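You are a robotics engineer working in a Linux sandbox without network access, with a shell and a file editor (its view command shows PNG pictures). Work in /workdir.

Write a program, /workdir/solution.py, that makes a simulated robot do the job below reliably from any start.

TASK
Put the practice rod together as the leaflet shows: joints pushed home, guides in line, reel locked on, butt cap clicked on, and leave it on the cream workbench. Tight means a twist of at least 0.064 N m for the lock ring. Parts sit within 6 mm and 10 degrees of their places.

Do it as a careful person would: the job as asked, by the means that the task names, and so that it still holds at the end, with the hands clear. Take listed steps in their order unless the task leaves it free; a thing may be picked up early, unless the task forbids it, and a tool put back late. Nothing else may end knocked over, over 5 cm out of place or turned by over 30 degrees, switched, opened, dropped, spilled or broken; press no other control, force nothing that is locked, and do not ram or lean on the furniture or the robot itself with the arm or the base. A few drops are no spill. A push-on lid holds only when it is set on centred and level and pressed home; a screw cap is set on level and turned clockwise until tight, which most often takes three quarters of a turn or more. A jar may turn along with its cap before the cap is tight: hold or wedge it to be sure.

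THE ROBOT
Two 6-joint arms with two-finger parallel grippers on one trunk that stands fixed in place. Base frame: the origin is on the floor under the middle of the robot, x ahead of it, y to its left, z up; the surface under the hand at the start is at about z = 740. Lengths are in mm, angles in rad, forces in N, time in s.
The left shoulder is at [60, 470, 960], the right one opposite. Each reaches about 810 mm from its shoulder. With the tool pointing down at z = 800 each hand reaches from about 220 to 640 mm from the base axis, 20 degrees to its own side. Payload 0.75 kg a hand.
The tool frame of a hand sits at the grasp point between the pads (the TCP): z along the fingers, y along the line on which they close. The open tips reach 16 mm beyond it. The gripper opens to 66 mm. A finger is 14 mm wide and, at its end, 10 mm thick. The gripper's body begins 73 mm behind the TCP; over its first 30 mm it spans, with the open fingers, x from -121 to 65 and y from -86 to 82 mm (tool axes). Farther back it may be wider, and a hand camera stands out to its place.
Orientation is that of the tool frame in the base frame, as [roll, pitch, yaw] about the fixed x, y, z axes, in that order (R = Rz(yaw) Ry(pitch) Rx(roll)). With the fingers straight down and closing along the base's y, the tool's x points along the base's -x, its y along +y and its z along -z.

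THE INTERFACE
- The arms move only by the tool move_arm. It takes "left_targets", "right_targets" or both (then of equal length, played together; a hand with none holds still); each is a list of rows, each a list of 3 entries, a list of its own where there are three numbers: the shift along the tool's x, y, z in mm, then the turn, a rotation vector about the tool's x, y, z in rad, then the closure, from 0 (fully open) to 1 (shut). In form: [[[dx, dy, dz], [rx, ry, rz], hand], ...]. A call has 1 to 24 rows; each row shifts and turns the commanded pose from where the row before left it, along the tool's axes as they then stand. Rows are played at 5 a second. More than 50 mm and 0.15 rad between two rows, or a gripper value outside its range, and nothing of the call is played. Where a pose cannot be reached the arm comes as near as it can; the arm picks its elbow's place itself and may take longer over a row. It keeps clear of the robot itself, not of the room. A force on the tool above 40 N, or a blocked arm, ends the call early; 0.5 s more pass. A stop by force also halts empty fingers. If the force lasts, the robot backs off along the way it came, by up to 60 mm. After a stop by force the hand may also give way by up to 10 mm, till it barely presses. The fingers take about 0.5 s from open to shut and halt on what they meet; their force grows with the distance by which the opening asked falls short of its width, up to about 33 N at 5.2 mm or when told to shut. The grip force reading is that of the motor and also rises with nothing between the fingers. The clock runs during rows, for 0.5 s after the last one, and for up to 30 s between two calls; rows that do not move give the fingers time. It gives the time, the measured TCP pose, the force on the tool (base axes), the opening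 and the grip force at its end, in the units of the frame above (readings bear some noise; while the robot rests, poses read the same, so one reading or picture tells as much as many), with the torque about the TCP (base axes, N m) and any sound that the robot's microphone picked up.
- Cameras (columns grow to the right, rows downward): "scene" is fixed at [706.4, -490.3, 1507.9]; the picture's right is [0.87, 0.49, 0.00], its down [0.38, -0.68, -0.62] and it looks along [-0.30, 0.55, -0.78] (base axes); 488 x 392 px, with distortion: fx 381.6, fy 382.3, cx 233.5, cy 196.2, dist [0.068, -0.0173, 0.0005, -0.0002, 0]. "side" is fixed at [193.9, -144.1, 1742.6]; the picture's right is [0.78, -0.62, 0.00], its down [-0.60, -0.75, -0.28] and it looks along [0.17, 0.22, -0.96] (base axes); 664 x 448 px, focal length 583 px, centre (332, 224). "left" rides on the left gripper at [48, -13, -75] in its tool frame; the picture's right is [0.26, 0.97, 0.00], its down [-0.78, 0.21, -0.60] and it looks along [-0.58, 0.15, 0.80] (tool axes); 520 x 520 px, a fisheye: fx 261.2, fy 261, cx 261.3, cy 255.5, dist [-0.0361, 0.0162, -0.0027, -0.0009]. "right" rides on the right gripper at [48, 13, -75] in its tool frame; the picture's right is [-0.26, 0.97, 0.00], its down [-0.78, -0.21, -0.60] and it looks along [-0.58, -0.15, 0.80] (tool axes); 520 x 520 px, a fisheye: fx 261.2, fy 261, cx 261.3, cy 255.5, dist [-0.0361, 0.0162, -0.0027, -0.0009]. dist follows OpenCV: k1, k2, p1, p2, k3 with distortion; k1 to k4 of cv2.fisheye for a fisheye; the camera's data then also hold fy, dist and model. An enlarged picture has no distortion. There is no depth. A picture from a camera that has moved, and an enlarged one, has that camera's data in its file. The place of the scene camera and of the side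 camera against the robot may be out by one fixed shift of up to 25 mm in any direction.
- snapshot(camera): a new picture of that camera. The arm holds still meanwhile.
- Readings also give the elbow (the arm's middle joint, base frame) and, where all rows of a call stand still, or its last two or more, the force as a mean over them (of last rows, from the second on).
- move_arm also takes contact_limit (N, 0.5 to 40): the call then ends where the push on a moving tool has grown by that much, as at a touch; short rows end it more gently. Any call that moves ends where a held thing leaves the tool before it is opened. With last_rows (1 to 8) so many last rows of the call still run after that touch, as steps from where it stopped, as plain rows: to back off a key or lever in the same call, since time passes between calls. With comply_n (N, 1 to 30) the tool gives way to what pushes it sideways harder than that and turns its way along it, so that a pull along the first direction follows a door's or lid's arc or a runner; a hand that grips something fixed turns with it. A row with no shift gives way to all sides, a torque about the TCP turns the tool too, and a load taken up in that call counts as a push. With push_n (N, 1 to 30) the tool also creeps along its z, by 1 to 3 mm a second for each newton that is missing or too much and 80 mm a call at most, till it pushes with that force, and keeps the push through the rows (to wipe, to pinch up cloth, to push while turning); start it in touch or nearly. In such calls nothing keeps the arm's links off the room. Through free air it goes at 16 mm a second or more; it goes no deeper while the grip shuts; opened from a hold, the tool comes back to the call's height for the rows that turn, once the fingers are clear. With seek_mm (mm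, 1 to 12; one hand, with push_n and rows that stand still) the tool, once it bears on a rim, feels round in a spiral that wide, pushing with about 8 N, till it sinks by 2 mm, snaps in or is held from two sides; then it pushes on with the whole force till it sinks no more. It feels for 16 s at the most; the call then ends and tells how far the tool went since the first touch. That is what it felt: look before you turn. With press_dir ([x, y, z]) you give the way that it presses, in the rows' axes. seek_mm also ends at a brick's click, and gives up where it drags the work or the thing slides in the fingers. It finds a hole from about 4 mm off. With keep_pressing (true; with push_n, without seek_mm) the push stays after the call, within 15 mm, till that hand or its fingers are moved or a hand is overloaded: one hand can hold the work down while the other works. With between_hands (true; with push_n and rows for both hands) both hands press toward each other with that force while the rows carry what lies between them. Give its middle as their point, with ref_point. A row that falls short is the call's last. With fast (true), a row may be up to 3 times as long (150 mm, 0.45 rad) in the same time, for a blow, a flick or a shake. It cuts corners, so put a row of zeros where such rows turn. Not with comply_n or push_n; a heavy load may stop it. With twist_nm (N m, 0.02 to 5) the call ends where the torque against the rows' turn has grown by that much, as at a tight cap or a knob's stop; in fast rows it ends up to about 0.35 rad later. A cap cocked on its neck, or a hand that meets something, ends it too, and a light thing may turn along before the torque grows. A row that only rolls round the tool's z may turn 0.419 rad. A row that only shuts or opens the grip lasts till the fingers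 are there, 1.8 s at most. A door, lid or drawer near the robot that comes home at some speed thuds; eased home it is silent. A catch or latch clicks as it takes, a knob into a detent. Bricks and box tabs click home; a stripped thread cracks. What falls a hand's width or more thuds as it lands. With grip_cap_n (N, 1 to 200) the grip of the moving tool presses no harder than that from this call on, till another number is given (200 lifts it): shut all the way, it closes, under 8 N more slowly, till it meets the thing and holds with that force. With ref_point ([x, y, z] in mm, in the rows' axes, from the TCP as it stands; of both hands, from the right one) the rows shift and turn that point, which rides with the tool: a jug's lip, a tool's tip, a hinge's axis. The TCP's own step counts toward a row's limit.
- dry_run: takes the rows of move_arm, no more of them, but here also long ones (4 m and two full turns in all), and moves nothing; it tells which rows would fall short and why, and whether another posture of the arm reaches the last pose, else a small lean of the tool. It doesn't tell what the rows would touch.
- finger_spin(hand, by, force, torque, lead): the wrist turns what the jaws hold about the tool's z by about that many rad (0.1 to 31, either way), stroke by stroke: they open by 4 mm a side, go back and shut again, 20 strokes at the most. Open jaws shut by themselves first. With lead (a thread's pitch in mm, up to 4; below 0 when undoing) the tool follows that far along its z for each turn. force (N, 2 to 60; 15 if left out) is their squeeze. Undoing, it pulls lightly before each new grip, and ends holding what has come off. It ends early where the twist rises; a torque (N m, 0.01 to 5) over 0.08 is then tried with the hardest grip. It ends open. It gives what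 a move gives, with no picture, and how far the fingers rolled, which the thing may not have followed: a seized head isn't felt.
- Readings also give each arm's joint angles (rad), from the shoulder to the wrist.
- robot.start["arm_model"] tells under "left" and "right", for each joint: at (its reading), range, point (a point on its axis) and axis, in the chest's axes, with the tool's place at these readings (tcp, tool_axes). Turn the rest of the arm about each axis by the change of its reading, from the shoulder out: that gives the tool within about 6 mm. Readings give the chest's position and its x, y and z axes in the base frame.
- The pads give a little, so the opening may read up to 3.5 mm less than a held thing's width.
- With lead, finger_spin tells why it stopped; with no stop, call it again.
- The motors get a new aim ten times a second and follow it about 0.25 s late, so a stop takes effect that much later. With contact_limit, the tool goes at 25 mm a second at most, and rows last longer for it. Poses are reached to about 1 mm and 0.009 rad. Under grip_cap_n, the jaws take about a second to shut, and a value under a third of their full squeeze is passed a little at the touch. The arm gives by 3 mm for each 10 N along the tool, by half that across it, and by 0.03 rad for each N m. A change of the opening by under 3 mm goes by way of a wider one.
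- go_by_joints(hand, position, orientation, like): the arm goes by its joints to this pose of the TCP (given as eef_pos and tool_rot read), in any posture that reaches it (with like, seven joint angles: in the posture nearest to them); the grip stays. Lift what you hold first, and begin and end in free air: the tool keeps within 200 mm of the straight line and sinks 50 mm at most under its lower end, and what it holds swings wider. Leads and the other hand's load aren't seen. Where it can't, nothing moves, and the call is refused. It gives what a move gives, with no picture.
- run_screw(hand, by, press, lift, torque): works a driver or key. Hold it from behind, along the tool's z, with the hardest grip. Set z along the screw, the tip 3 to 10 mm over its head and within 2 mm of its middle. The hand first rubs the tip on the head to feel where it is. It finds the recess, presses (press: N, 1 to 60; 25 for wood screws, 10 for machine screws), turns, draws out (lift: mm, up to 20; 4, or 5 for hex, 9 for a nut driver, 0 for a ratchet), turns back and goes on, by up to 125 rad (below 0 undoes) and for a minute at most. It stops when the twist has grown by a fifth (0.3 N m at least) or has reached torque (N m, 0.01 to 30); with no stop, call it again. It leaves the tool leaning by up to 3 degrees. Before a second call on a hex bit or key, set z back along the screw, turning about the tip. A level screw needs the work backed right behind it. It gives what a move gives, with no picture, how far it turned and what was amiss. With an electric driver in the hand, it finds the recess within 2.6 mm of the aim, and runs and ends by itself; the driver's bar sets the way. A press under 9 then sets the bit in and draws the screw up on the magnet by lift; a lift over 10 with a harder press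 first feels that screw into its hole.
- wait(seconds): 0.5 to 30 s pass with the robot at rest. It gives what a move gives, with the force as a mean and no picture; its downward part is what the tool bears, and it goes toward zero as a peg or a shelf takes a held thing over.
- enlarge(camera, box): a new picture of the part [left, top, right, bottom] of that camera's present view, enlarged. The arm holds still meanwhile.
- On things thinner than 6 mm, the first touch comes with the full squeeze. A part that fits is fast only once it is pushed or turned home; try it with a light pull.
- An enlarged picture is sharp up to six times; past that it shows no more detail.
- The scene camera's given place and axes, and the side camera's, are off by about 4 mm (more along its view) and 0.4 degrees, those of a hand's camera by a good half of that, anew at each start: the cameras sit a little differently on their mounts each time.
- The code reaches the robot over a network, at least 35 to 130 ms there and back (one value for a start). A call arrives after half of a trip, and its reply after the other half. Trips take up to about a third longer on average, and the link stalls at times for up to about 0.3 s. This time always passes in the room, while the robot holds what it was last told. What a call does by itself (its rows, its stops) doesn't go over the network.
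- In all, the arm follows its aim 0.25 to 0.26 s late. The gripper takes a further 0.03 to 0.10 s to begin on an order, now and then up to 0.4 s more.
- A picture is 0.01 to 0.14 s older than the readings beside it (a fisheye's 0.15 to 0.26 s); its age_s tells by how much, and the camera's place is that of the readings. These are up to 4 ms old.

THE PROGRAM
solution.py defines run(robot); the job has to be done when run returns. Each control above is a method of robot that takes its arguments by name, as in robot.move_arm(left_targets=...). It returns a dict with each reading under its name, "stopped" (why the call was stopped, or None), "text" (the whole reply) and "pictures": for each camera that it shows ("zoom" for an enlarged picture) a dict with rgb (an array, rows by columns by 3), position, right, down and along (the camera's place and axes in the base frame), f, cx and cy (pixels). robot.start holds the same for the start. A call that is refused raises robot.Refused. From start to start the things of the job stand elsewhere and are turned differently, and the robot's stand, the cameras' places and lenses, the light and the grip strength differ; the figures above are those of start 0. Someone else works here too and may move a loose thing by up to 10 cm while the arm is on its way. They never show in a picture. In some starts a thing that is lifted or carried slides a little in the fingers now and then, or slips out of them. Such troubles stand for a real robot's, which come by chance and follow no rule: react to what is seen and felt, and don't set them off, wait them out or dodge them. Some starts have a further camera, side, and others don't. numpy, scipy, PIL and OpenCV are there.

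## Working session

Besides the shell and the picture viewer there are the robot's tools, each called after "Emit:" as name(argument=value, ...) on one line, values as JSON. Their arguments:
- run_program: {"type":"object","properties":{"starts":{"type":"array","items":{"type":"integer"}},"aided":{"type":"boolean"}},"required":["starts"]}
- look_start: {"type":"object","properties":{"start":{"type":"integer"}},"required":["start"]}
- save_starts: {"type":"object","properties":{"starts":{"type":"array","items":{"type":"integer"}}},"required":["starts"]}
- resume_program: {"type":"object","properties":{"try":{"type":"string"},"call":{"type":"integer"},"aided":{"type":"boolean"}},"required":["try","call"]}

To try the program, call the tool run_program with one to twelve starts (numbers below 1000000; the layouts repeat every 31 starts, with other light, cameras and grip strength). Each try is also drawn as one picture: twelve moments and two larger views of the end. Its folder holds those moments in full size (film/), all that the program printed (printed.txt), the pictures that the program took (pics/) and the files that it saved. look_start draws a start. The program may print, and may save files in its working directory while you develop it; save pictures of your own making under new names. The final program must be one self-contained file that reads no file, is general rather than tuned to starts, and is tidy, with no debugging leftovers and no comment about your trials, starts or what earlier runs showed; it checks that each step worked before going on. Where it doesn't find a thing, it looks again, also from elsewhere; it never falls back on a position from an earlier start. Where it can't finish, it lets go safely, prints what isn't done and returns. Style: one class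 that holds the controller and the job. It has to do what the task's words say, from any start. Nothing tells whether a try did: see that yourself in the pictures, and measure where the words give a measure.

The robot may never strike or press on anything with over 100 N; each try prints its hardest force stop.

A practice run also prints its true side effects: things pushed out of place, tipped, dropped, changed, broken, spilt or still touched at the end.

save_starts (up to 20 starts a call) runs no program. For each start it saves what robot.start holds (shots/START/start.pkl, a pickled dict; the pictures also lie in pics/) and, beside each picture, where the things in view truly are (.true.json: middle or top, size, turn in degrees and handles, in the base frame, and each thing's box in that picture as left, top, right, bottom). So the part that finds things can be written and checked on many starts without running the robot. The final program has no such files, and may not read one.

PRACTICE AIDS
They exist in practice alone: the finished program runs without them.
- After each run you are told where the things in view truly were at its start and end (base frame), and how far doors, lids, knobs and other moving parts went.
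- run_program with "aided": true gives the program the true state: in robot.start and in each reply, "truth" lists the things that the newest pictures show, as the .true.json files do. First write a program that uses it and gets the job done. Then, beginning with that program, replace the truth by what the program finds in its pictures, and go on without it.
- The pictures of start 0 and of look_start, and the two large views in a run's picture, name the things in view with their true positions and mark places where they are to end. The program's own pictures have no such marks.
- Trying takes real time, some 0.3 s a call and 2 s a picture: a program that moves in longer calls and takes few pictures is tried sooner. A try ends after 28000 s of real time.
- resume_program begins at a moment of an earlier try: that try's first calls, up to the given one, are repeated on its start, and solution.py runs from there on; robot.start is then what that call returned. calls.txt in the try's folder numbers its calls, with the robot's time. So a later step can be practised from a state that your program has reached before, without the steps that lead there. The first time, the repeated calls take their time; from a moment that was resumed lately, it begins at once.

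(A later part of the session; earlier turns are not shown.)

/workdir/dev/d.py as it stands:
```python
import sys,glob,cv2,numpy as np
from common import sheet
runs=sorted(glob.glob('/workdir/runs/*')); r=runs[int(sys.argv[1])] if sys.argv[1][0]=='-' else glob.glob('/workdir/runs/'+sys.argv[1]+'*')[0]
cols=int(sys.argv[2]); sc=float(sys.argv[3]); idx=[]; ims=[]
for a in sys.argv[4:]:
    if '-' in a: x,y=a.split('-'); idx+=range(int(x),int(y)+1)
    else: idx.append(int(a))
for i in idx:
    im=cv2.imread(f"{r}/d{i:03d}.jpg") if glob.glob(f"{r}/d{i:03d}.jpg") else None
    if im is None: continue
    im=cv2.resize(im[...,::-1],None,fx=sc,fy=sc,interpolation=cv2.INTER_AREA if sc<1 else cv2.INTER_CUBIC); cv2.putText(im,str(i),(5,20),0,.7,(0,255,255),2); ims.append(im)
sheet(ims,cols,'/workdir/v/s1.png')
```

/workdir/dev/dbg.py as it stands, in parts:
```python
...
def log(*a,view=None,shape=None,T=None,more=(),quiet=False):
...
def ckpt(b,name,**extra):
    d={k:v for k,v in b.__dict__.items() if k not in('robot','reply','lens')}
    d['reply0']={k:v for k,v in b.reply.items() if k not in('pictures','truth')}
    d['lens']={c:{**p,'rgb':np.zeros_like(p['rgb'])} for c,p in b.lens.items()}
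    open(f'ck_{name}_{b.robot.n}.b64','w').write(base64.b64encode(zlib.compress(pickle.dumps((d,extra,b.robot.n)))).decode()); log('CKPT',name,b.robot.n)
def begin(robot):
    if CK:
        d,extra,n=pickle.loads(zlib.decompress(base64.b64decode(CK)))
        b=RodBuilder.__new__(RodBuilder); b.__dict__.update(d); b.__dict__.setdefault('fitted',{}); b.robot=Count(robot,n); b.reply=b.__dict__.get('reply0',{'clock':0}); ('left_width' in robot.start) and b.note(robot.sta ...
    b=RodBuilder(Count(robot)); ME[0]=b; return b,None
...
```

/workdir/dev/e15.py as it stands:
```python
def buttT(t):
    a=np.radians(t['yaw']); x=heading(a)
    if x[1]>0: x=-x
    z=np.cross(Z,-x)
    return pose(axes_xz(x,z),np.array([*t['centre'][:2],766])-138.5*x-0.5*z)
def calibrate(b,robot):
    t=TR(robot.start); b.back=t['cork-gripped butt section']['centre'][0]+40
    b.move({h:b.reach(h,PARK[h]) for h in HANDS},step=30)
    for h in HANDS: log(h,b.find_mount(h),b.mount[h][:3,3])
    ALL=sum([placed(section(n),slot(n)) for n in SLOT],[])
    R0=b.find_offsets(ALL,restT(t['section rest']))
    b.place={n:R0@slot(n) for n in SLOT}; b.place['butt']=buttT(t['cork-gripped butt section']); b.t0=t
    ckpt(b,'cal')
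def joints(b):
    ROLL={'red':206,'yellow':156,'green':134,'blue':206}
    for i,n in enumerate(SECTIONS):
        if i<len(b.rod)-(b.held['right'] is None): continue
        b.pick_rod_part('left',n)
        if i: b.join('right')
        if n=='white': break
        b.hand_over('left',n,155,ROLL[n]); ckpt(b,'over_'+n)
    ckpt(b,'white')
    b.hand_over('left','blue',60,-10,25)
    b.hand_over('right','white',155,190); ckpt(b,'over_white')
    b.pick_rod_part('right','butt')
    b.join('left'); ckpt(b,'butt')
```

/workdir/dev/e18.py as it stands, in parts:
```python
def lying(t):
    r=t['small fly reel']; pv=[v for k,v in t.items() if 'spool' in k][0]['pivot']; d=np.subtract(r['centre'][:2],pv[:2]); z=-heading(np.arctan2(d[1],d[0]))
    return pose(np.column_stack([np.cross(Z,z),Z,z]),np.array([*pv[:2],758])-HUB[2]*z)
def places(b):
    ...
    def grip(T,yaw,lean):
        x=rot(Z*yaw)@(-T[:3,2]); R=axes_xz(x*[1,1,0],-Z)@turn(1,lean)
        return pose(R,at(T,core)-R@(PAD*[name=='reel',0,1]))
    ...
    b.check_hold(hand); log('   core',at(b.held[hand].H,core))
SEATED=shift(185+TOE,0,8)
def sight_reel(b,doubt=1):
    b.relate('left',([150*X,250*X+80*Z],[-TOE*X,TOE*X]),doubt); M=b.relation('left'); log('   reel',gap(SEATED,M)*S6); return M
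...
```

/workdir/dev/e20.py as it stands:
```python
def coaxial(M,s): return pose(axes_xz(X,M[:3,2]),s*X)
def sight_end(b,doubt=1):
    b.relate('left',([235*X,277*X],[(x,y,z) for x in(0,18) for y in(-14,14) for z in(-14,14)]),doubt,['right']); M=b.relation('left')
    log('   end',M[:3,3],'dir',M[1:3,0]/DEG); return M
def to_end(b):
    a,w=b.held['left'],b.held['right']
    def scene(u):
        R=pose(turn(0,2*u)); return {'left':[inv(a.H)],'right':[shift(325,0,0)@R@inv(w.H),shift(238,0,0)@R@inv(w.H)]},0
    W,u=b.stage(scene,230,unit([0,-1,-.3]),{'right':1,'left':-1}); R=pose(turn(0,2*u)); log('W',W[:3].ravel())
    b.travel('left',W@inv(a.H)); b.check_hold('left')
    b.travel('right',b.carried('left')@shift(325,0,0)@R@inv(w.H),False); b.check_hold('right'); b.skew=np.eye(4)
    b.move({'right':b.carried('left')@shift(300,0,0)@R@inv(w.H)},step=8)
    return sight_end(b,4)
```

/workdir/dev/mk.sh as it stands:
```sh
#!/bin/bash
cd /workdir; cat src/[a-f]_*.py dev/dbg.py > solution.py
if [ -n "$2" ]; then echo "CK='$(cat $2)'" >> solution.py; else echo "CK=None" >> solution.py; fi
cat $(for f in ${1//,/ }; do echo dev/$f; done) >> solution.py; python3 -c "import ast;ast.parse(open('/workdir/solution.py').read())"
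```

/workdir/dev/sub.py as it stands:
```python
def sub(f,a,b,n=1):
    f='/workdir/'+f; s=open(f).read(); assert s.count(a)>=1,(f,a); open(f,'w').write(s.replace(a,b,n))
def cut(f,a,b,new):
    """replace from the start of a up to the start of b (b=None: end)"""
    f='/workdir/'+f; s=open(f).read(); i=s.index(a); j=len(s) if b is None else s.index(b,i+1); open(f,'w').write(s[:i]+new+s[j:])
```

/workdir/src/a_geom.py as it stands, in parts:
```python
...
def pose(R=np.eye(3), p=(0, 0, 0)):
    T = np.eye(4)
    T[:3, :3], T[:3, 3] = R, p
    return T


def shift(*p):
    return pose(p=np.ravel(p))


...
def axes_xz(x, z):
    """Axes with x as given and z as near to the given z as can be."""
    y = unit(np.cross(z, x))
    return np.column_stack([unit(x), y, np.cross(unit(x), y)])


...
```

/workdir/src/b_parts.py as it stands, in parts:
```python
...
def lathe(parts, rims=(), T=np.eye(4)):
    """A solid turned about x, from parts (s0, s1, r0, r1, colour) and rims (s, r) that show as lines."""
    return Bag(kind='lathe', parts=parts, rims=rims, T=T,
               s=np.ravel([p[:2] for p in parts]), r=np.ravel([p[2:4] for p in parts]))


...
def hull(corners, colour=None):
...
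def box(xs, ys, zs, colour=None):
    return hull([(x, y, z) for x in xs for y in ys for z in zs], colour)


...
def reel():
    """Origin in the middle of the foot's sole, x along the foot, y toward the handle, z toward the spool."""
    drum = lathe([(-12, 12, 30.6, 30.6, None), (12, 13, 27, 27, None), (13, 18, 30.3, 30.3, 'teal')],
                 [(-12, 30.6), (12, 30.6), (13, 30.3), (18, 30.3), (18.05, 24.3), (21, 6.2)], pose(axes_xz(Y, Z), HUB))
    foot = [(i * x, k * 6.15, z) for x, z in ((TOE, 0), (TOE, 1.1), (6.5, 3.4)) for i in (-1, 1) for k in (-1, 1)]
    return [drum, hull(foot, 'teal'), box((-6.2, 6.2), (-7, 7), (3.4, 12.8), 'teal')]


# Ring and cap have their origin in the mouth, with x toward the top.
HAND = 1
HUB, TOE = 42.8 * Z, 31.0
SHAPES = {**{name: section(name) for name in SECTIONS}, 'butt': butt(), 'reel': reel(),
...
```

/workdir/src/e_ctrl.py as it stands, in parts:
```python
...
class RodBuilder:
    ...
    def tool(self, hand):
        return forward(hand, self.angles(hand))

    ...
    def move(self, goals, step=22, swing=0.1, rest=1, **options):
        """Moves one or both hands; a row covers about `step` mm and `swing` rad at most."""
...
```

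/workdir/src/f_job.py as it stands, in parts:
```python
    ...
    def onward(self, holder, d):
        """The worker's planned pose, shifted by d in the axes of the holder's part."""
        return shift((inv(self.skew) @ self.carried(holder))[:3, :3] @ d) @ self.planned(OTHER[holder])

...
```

```bash
cd /workdir && sed 's/  */ /g' runs/027_start4/log.txt | cut -c1-500; cat /tmp/t24.txt; cp v/s1.png v/s2.png; cd dev; python3 d.py 027 4 .75 1-4
```

```text
 350.1 spin the grip shut on nothing ['clock: 350.1', 'fingers rolled: 2.601', 'strokes: 2', 'stopped: the grip shut on nothing'] [0.52 0.86 1.56 2.15 1.48 3.06] 0.10
 350.1 relate [0.7 0.64] [70, 347]
 350.1 end [283.38 2.44 -14.29] dir [-4.8 4.5]
 352.8 spin the jaws are shut, and hold nothing ['clock: 352.8', 'fingers rolled: 0.0', 'strokes: 0', 'stopped: the jaws are shut, and hold nothing'] [0.52 0.86 1.55 2.15 1.48 3.06] 0.10
 352.8 relate [0.66 0.64] [71, 370]
 352.8 end [284.47 1.8 -15.09] dir [-6.15 5.53]
 355.7 spin the jaws are shut, and hold nothing ['clock: 355.7', 'fingers rolled: 0.0', 'strokes: 0', 'stopped: the jaws are shut, and hold nothing'] [0.52 0.86 1.55 2.15 1.48 3.06] 0.10
 355.7 relate [0.63 0.74] [73, 342]
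 355.7 end [280.82 -0.52 -15.63] dir [-6.76 5.16]
 358.5 spin the jaws are shut, and hold nothing ['clock: 358.5', 'fingers rolled: 0.0', 'strokes: 0', 'stopped: the jaws are shut, and hold nothing'] [0.52 0.86 1.55 2.15 1.48 3.06] 0.10
 358.5 relate [0.64 0.72] [76, 303]
 358.5 end [278.85 -1.57 -14.17] dir [-6.7 5.75]
p [ 42.72  30.33 -10.89  12.99  29.87  13.76  18.86  31.12   5.67   1.02   3.94   4.43   6.38   4.71  24.03  21.94   6.13 217.13  19.87 -17.02  23.06   8.17   0.  ] edges [0.61 0.6  0.45 0.64 0.57 0.61 0.58 0.7 ]
views [[-0.34 -0.51 -0.01  1.41 -0.44  0.48]
 [-1.21 -1.15 -0.47  1.26  0.45 -1.03]
 [-0.22 -0.72 -0.16  0.59 -0.02  0.32]
 [-0.2   0.01 -0.02 -0.46 -0.03  0.47]
 [-0.06  0.44  0.04 -0.1   0.07 -0.48]
 [-0.2  -0.79  0.04 -0.35  0.07 -0.21]
 [-0.17 -0.36 -0.04 -0.44  0.03 -0.39]
 [-0.01 -0.16 -0.02  0.44 -0.25 -0.69]]
{'D': 42.72, 'R': 30.33, 'y0': -10.89, 'y1': 12.99, 'Rs': 29.87, 'ys0': 13.76, 'ys1': 18.86, 'L': 31.12, 'wf': 5.67, 't0': 1.02, 't1': 3.94, 'l1': 4.43, 'sw': 6.38, 'sh': 4.71, 'Ri': 24.03, 'yh': 21.94, 'rh': 6.13, 'xs': 217.13, 'rk': 19.87, 'yk': -17.02, 'Rb': 23.06, 'zs': 8.17, 'yf': 0.0}
```

View /workdir/v/s2.png

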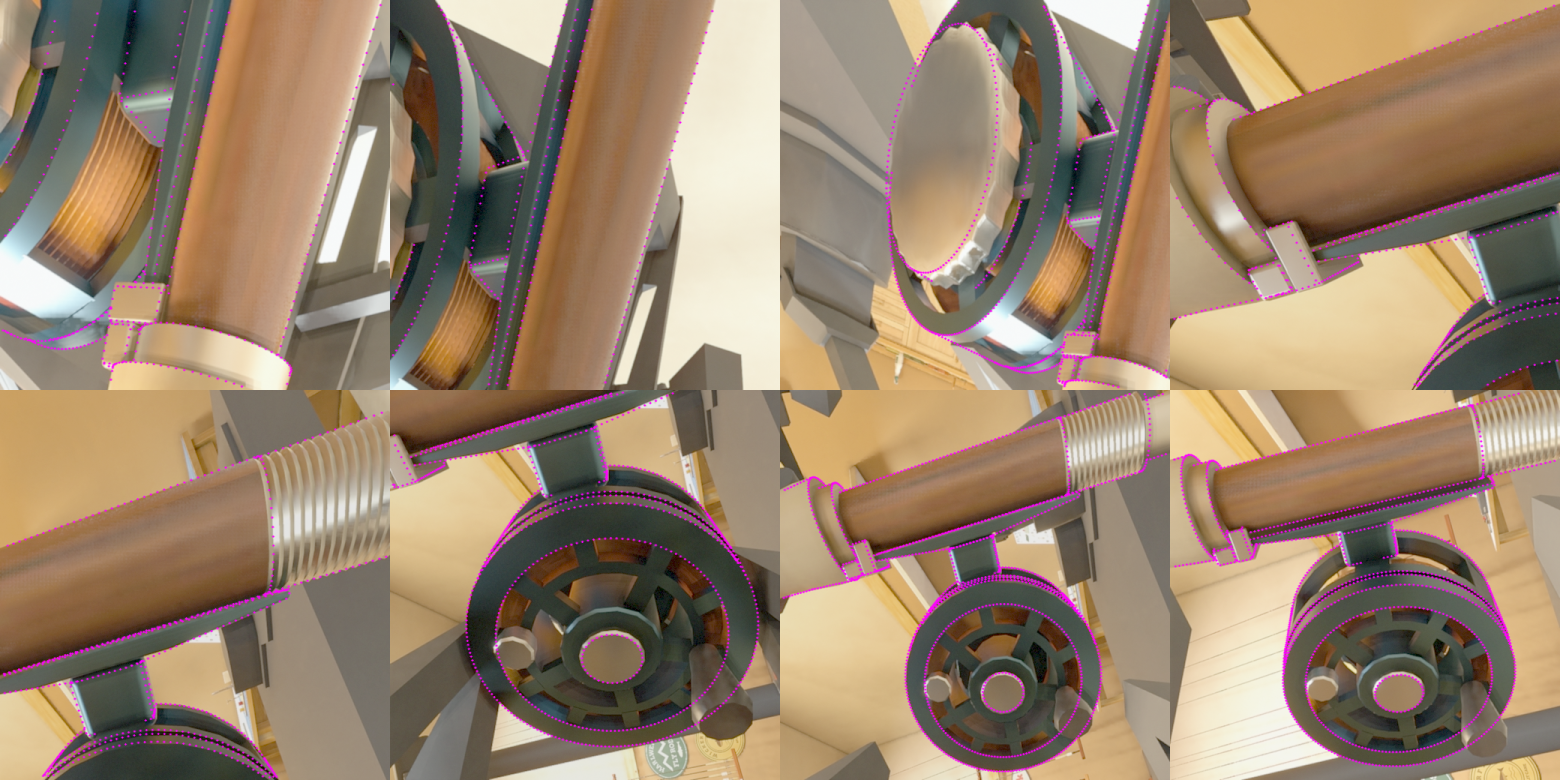

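View /workdir/v/s1.png

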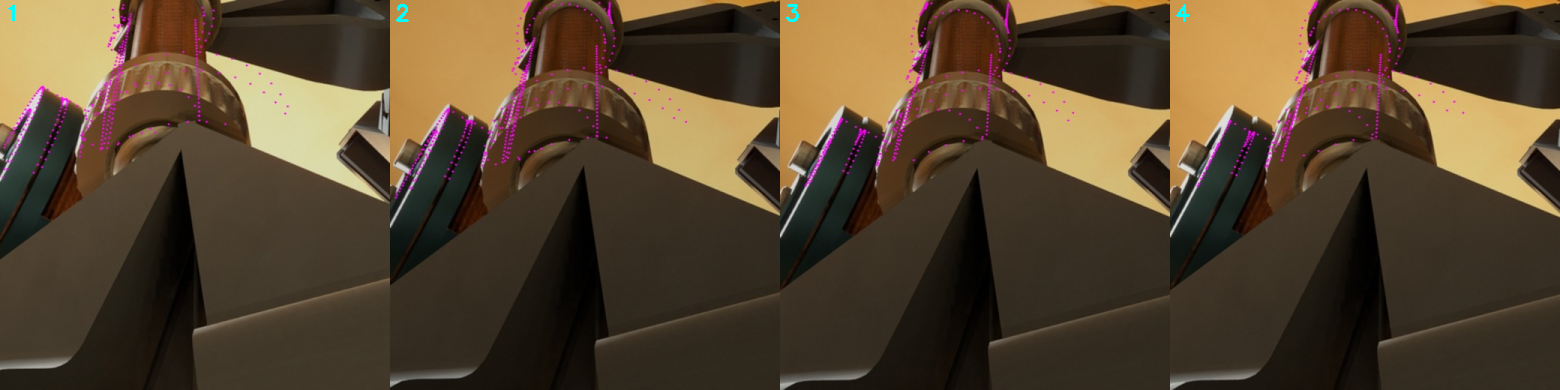

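```bash
cd /workdir/dev && python3 - <<'E'
from sub import *
cut('src/b_parts.py',"    drum = lathe([(-12","\n\n# Ring and cap",'''    drum = lathe([(-17, -11.6, 19.9, 19.9, None), (-11, 13, 30.35, 30.35, None), (13, 13.8, 27, 27, None), (13.8, 18.9, 30, 30, 'teal')],
                 [(-17, 19.9), (-11.05, 23.1), (-11, 30.35), (13, 30.35), (13.8, 30), (18.9, 30), (18.95, 24), (21.9, 6.1)],
                 pose(axes_xz(Y, Z), HUB))
    foot = [(i * x, k * 5.8, z) for x, z in ((TOE, 0), (TOE, 1), (20, 2.6), (6.4, 3.8)) for i in (-1, 1) for k in (-1, 1)]
    return [drum, hull(foot, 'teal'), box((-6.4, 6.4), (-4.7, 4.7), (3.8, 12.9), 'teal')]
''')
sub('src/b_parts.py',"HUB, TOE = 42.8 * Z, 31.0","HUB, TOE = 42.7 * Z, 31.2\nSEATED = shift(217.1, 0, 8.2)")
sub('dev/e18.py',"SEATED=shift(185+TOE,0,8)\n","")
sub('dev/e18.py',"[*pv[:2],758]","[*pv[:2],757]")
sub('dev/e18.py',"HUB+3*Y","HUB+4*Y")
E
cat > e21.py <<'E'
def roll(b,to,**k):
    q=b.plan['right'].copy(); q[5]=to; st=b.move({'right':q},swing=.13,**k); r=b.reply
    log('roll',to,b.joints['right'][5]+b.offset['right'][5],st,'lag',(b.aim['right']-b.joints['right'])[5]*1e3,'Mz %.3f'%(np.array(r['right_moment'])@b.tool('right')[:3,2]),'left M %.3f'%(np.array(r['left_moment'])@b.tool('right')[:3,2]),'w',r['right_width'],r['right_grasp_force']); return st
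def main(robot):
    b,k=begin(robot); b.fitted['reel']=SEATED
    b.move({'right':b.onward('left',4*X)},step=4); sight_end(b,1.5)
    b.grip('right',42); roll(b,-2.5); sight_end(b,2); b.grip('right',0,5); sight_end(b,1.5); ckpt(b,'regrip')
    for s in range(3):
      for a in np.arange(-1.8,2.9,.66):
        st=roll(b,a,twist_nm=.12)
        try: sight_end(b,1.5)
        except Setback: log('lost')
        if st: ckpt(b,'tight'); return
      b.grip('right',42); roll(b,-2.5); sight_end(b,2); b.grip('right',0,5)
E
./mk.sh e15.py,e18.py,e20.py,e21.py runs/026_start4/ck_ring5_192.b64
```

```text
(no output)
```

Emit:
resume_program(try="026_start4", call=192)

```text
start 4: the program ran to its end; ended at 410 s after 71 calls; force stops 0; side effects: practice butt is still touched; practice ring is still touched; picture: runs/028_start4/film.png
truly, at the start (base frame, mm): cream workbench top [525.0, 30.0, 740.0], turned -90.0 degrees; red-banded rod section middle [401.0, 310.0, 764.0], turned -95.0 degrees; yellow-banded rod section middle [340.0, 316.0, 764.0], turned 80.0 degrees; green-banded rod section middle [467.0, 298.0, 765.0], turned -98.0 degrees; blue-banded rod section middle [370.0, 312.0, 758.0], turned -8.0 degrees; white-banded rod section middle [445.0, 301.0, 766.0], turned 83.0 degrees; cork-gripped butt section middle [551.0, -153.0, 766.0], turned -94.0 degrees; small fly reel middle [382.0, -2.0, 758.0], turned -177.0 degrees; lock ring middle [411.0, -102.0, 748.0], turned -175.0 degrees; butt cap middle [335.0, -197.0, 750.0], turned 73.0 degrees; blue small fly reel spool middle [378.0, -7.0, 775.0], turned to 0.0 degrees (shut 0.0, open 360.0); blue small fly reel drag knob middle [377.0, -6.0, 743.0], turned to 0.0 degrees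 (shut 0.0, open 300.0); section rest middle [404.0, 307.0, 754.0], turned -98.0 degrees; grip rest middle [552.0, -143.0, 752.0], turned -94.0 degrees
truly, at the end (base frame, mm): cream workbench top [525.0, 30.0, 740.0], turned -90.0 degrees; red-banded rod section middle [401.0, 310.0, 764.0], turned -95.0 degrees; yellow-banded rod section middle [340.0, 316.0, 764.0], turned 80.0 degrees; green-banded rod section middle [467.0, 298.0, 765.0], turned -98.0 degrees; blue-banded rod section middle [370.0, 312.0, 758.0], turned -8.0 degrees; white-banded rod section middle [445.0, 301.0, 766.0], turned 83.0 degrees; cork-gripped butt section middle [433.0, 113.0, 998.0], turned -171.0 degrees; small fly reel middle [450.0, 26.0, 1017.0], turned -171.0 degrees; lock ring middle [446.0, 3.0, 963.0], turned -178.0 degrees; butt cap middle [335.0, -197.0, 750.0], turned 73.0 degrees; blue small fly reel drag knob middle [436.0, 22.0, 1025.0], turned to 0.0 degrees (shut 0.0, open 300.0); blue small fly reel spool middle [467.0, 25.0, 1022.0], turned to 1.1 degrees (shut 0.0, open 360.0); grip rest middle [550.0, -144.0, 752.0], turned -94.0 degrees; leaflet middle [727.0, 46.0, 873.0], turned -82.0 degrees; section rest middle [404.0, 307.0, 754.0], turned -98.0 degrees
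truly, parts that move: blue small fly reel spool turns from 0 (shut) to 360 (open) degrees: 0 at the start, 0 to 0 on the way, 0 at the end; blue small fly reel drag knob turns from 0 (shut) to 300 (open) degrees: 0 at the start, 0 to 0 on the way, 0 at the end; blue small fly reel spool turns from 0 (shut) to 360 (open) degrees: 0.7 at the start, 0.7 to 0.7 on the way, 0.7 at the end; blue small fly reel drag knob turns from 0 (shut) to 300 (open) degrees: 0 at the start, 0 to 0 on the way, 0 at the end; blue small fly reel spool turns from 0 (shut) to 360 (open) degrees: 0.7 at the start, 0.7 to 0.7 on the way, 0.7 at the end; blue small fly reel drag knob turns from 0 (shut) to 300 (open) degrees: 0 at the start, 0 to 0 on the way, 0 at the end; blue small fly reel spool turns from 0 (shut) to 360 (open) degrees: 0.7 at the start, 0.7 to 0.8 on the way, 0.8 at the end; blue small fly reel drag knob turns from 0 (shut) to 300 (open) degrees: 0 at the start, 0 to 0 on the way, 0 at the end
```

```bash
cd /workdir && grep -v "relate" runs/028_start4/log.txt | sed 's/  */ /g' | cut -c1-120 | awk '/roll/{printf "\n"} {printf "%s |",$0}' | cut -c1-220; grep -c heard runs/028_start4/texts.txt
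```

```text
 291.5 end [249.83 -0.26 0.03] dir [-0.74 -0.5 ] |
 302.2 roll -2.50 -2.50 None lag -4.75 Mz 0.014 left M 0.047 w 41.50 0.20 | 302.2 end [249.83 0.04 0.31] dir [-0.05 0.78] | 304.4 end [249.7 -0.12 0.38] dir [-0.21 0.69] | 304.4 CKPT regrip 200 |
 306.9 roll -1.80 -1.80 None lag 6.25 Mz -0.042 left M -0.057 w 27.70 32.80 | 306.9 end [249.25 0.48 0.54] dir [0.38 0.72] |
 309.4 roll -1.14 -1.13 None lag 3.25 Mz -0.017 left M 0.072 w 27.70 33.20 | 309.4 end [249.34 0.36 0.2 ] dir [1.13 0.09] |
 311.9 roll -0.48 -0.48 None lag 6.25 Mz -0.038 left M 0.095 w 27.70 32.90 | 311.9 end [248.79 0.62 -0.27] dir [ 0.79 -0.57] |
 314.4 roll 0.18 0.18 None lag 5.25 Mz -0.016 left M 0.066 w 27.70 33.10 | 314.4 end [248.77 0.3 -0.75] dir [ 0.26 -0.59] |
 317.1 roll 0.84 0.84 None lag 9.25 Mz -0.073 left M 0.093 w 27.70 33.20 | 317.1 end [248.31 -0.27 -0.86] dir [-0.07 -1.01] |
 319.6 roll 1.50 1.50 None lag 4.25 Mz -0.089 left M 0.064 w 27.60 33.10 | 319.6 end [247.88 -1.12 -0.74] dir [-0.3 -0.23] |
 322.1 roll 2.16 2.16 None lag 13.25 Mz -0.061 left M 0.043 w 27.60 32.70 | 322.1 end [247.97 -1.03 0.48] dir [-1. -1.18] |
 324.7 roll 2.82 2.82 None lag 4.25 Mz -0.072 left M 0.058 w 27.70 33.00 | 324.7 end [247.19 -1.24 0.66] dir [-1.08 0.36] |
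 336.7 roll -2.50 -2.50 None lag -1.12 Mz 0.048 left M -0.004 w 41.80 0.10 | 336.7 end [247.16 0.89 2.69] dir [-1.79 -3.85] |
 341.2 roll -1.80 -1.79 None lag 2.25 Mz 0.001 left M 0.090 w 27.70 32.50 | 341.2 end [247.86 0.53 0.4 ] dir [0.56 1.26] |
 343.8 roll -1.14 -1.13 None lag 3.25 Mz -0.033 left M 0.137 w 27.70 33.00 | 343.8 end [248.24 0.24 0.07] dir [1.18 0.23] |
 346.6 roll -0.48 -0.48 None lag 5.25 Mz -0.053 left M 0.096 w 27.70 33.10 | 346.6 end [247.63 0.53 -0.28] dir [ 0.9 -0.62] |
 349.3 roll 0.18 0.19 None lag 0.25 Mz -0.048 left M 0.083 w 27.70 33.10 | 349.3 end [247.46 0.24 -0.65] dir [ 0.34 -0.81] |
 352.0 roll 0.84 0.84 None lag 7.25 Mz -0.030 left M 0.015 w 27.70 32.70 | 352.0 end [247.21 -0.3 -0.6 ] dir [-0.03 -1.25] |
 354.7 roll 1.50 1.50 None lag 7.25 Mz -0.044 left M 0.036 w 27.70 33.10 | 354.7 end [247.11 -0.94 -0.2 ] dir [-0.07 -1.13] |
 357.5 roll 2.16 2.17 None lag 2.25 Mz 0.006 left M 0.008 w 27.70 32.70 | 357.5 end [247.11 -1.18 0.57] dir [ 0.17 -1.19] |
 360.2 roll 2.82 2.82 None lag 13.25 Mz -0.073 left M -0.031 w 27.70 33.50 | 360.2 end [246.65 -0.71 0.55] dir [-0.76 0.5 ] |
 372.6 roll -2.50 -2.50 None lag -6.00 Mz 0.027 left M -0.030 w 41.80 0.00 | 372.6 end [247.71 0.07 -0.08] dir [-0.14 1.14] |
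 377.1 roll -1.80 -1.79 None lag 1.25 Mz -0.037 left M 0.051 w 28.00 33.40 | 377.1 end [246.94 0.47 0.39] dir [0.38 0.57] |
 379.8 roll -1.14 -1.13 None lag 3.25 Mz -0.033 left M 0.121 w 28.00 34.00 | 379.8 end [246.95 0.25 0.09] dir [1.19 0.1 ] |
 382.5 roll -0.48 -0.47 None lag -0.75 Mz -0.052 left M 0.058 w 28.00 32.90 | 382.5 end [246.25 0.54 -0.34] dir [ 1.02 -0.48] |
 385.0 roll 0.18 0.19 None lag 1.25 Mz 0.012 left M 0.015 w 28.00 32.60 | 385.0 end [246.08 0.23 -0.54] dir [ 0.39 -1.12] |
 387.7 roll 0.84 0.85 None lag 3.25 Mz -0.009 left M 0.018 w 28.00 32.70 | 387.7 end [245.91 -0.3 -0.58] dir [ 0.17 -1.22] |
 390.2 roll 1.50 1.50 None lag 4.25 Mz -0.019 left M -0.012 w 28.00 33.10 | 390.2 end [246.22 -0.35 0.01] dir [-0.81 -1.32] |
 392.7 roll 2.16 2.16 None lag 4.25 Mz -0.011 left M -0.078 w 28.00 33.40 | 392.7 end [246.08 -0.19 0.11] dir [-1.4 -0.28] |
 395.2 roll 2.82 2.82 None lag 4.25 Mz -0.057 left M -0.064 w 28.00 33.30 | 395.2 end [248.72 0.77 -1.93] dir [-1.28 0.02] |
 407.3 roll -2.50 -2.50 None lag -7.37 Mz -0.027 left M -0.064 w 42.00 0.00 | 407.3 end [246.39 0.02 0.04] dir [0.03 0.9 ] |
0
```

```bash
cd /workdir; wc -l src/* dev/*.py dev/mk.sh; nproc
```

```text
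    76 src/a_geom.py
   128 src/b_parts.py
   293 src/c_vis.py
   121 src/d_arm.py
   331 src/e_ctrl.py
   244 src/f_job.py
    35 dev/V.py
     9 dev/a4.py
    45 dev/common.py
    12 dev/d.py
    73 dev/dbg.py
    13 dev/e1.py
    28 dev/e10.py
    13 dev/e11.py
    18 dev/e12.py
    16 dev/e13.py
    18 dev/e14.py
    26 dev/e15.py
     5 dev/e16.py
    28 dev/e17.py
    52 dev/e18.py
    13 dev/e19.py
    40 dev/e2.py
    13 dev/e20.py
    14 dev/e21.py
    23 dev/e3.py
    22 dev/e4.py
    32 dev/e5.py
    46 dev/e6.py
    21 dev/e7.py
    21 dev/e8.py
    21 dev/e9.py
    55 dev/fake.py
   105 dev/lib0.py
    16 dev/sh.py
     5 dev/sub.py
    25 dev/t1.py
     9 dev/t10.py
    15 dev/t11.py
    26 dev/t12.py
    30 dev/t13.py
    12 dev/t14.py
    22 dev/t15.py
    21 dev/t16.py
    21 dev/t17.py
    45 dev/t18.py
    19 dev/t19.py
    55 dev/t2.py
    14 dev/t20.py
    11 dev/t21.py
     9 dev/t22.py
     8 dev/t23.py
    18 dev/t24.py
     7 dev/t3.py
    18 dev/t4.py
     8 dev/t5.py
    22 dev/t6.py
    11 dev/t7.py
    11 dev/t8.py
     7 dev/t9.py
    56 dev/x1.py
    14 dev/x2.py
     4 dev/mk.sh
  2549 total
2
```

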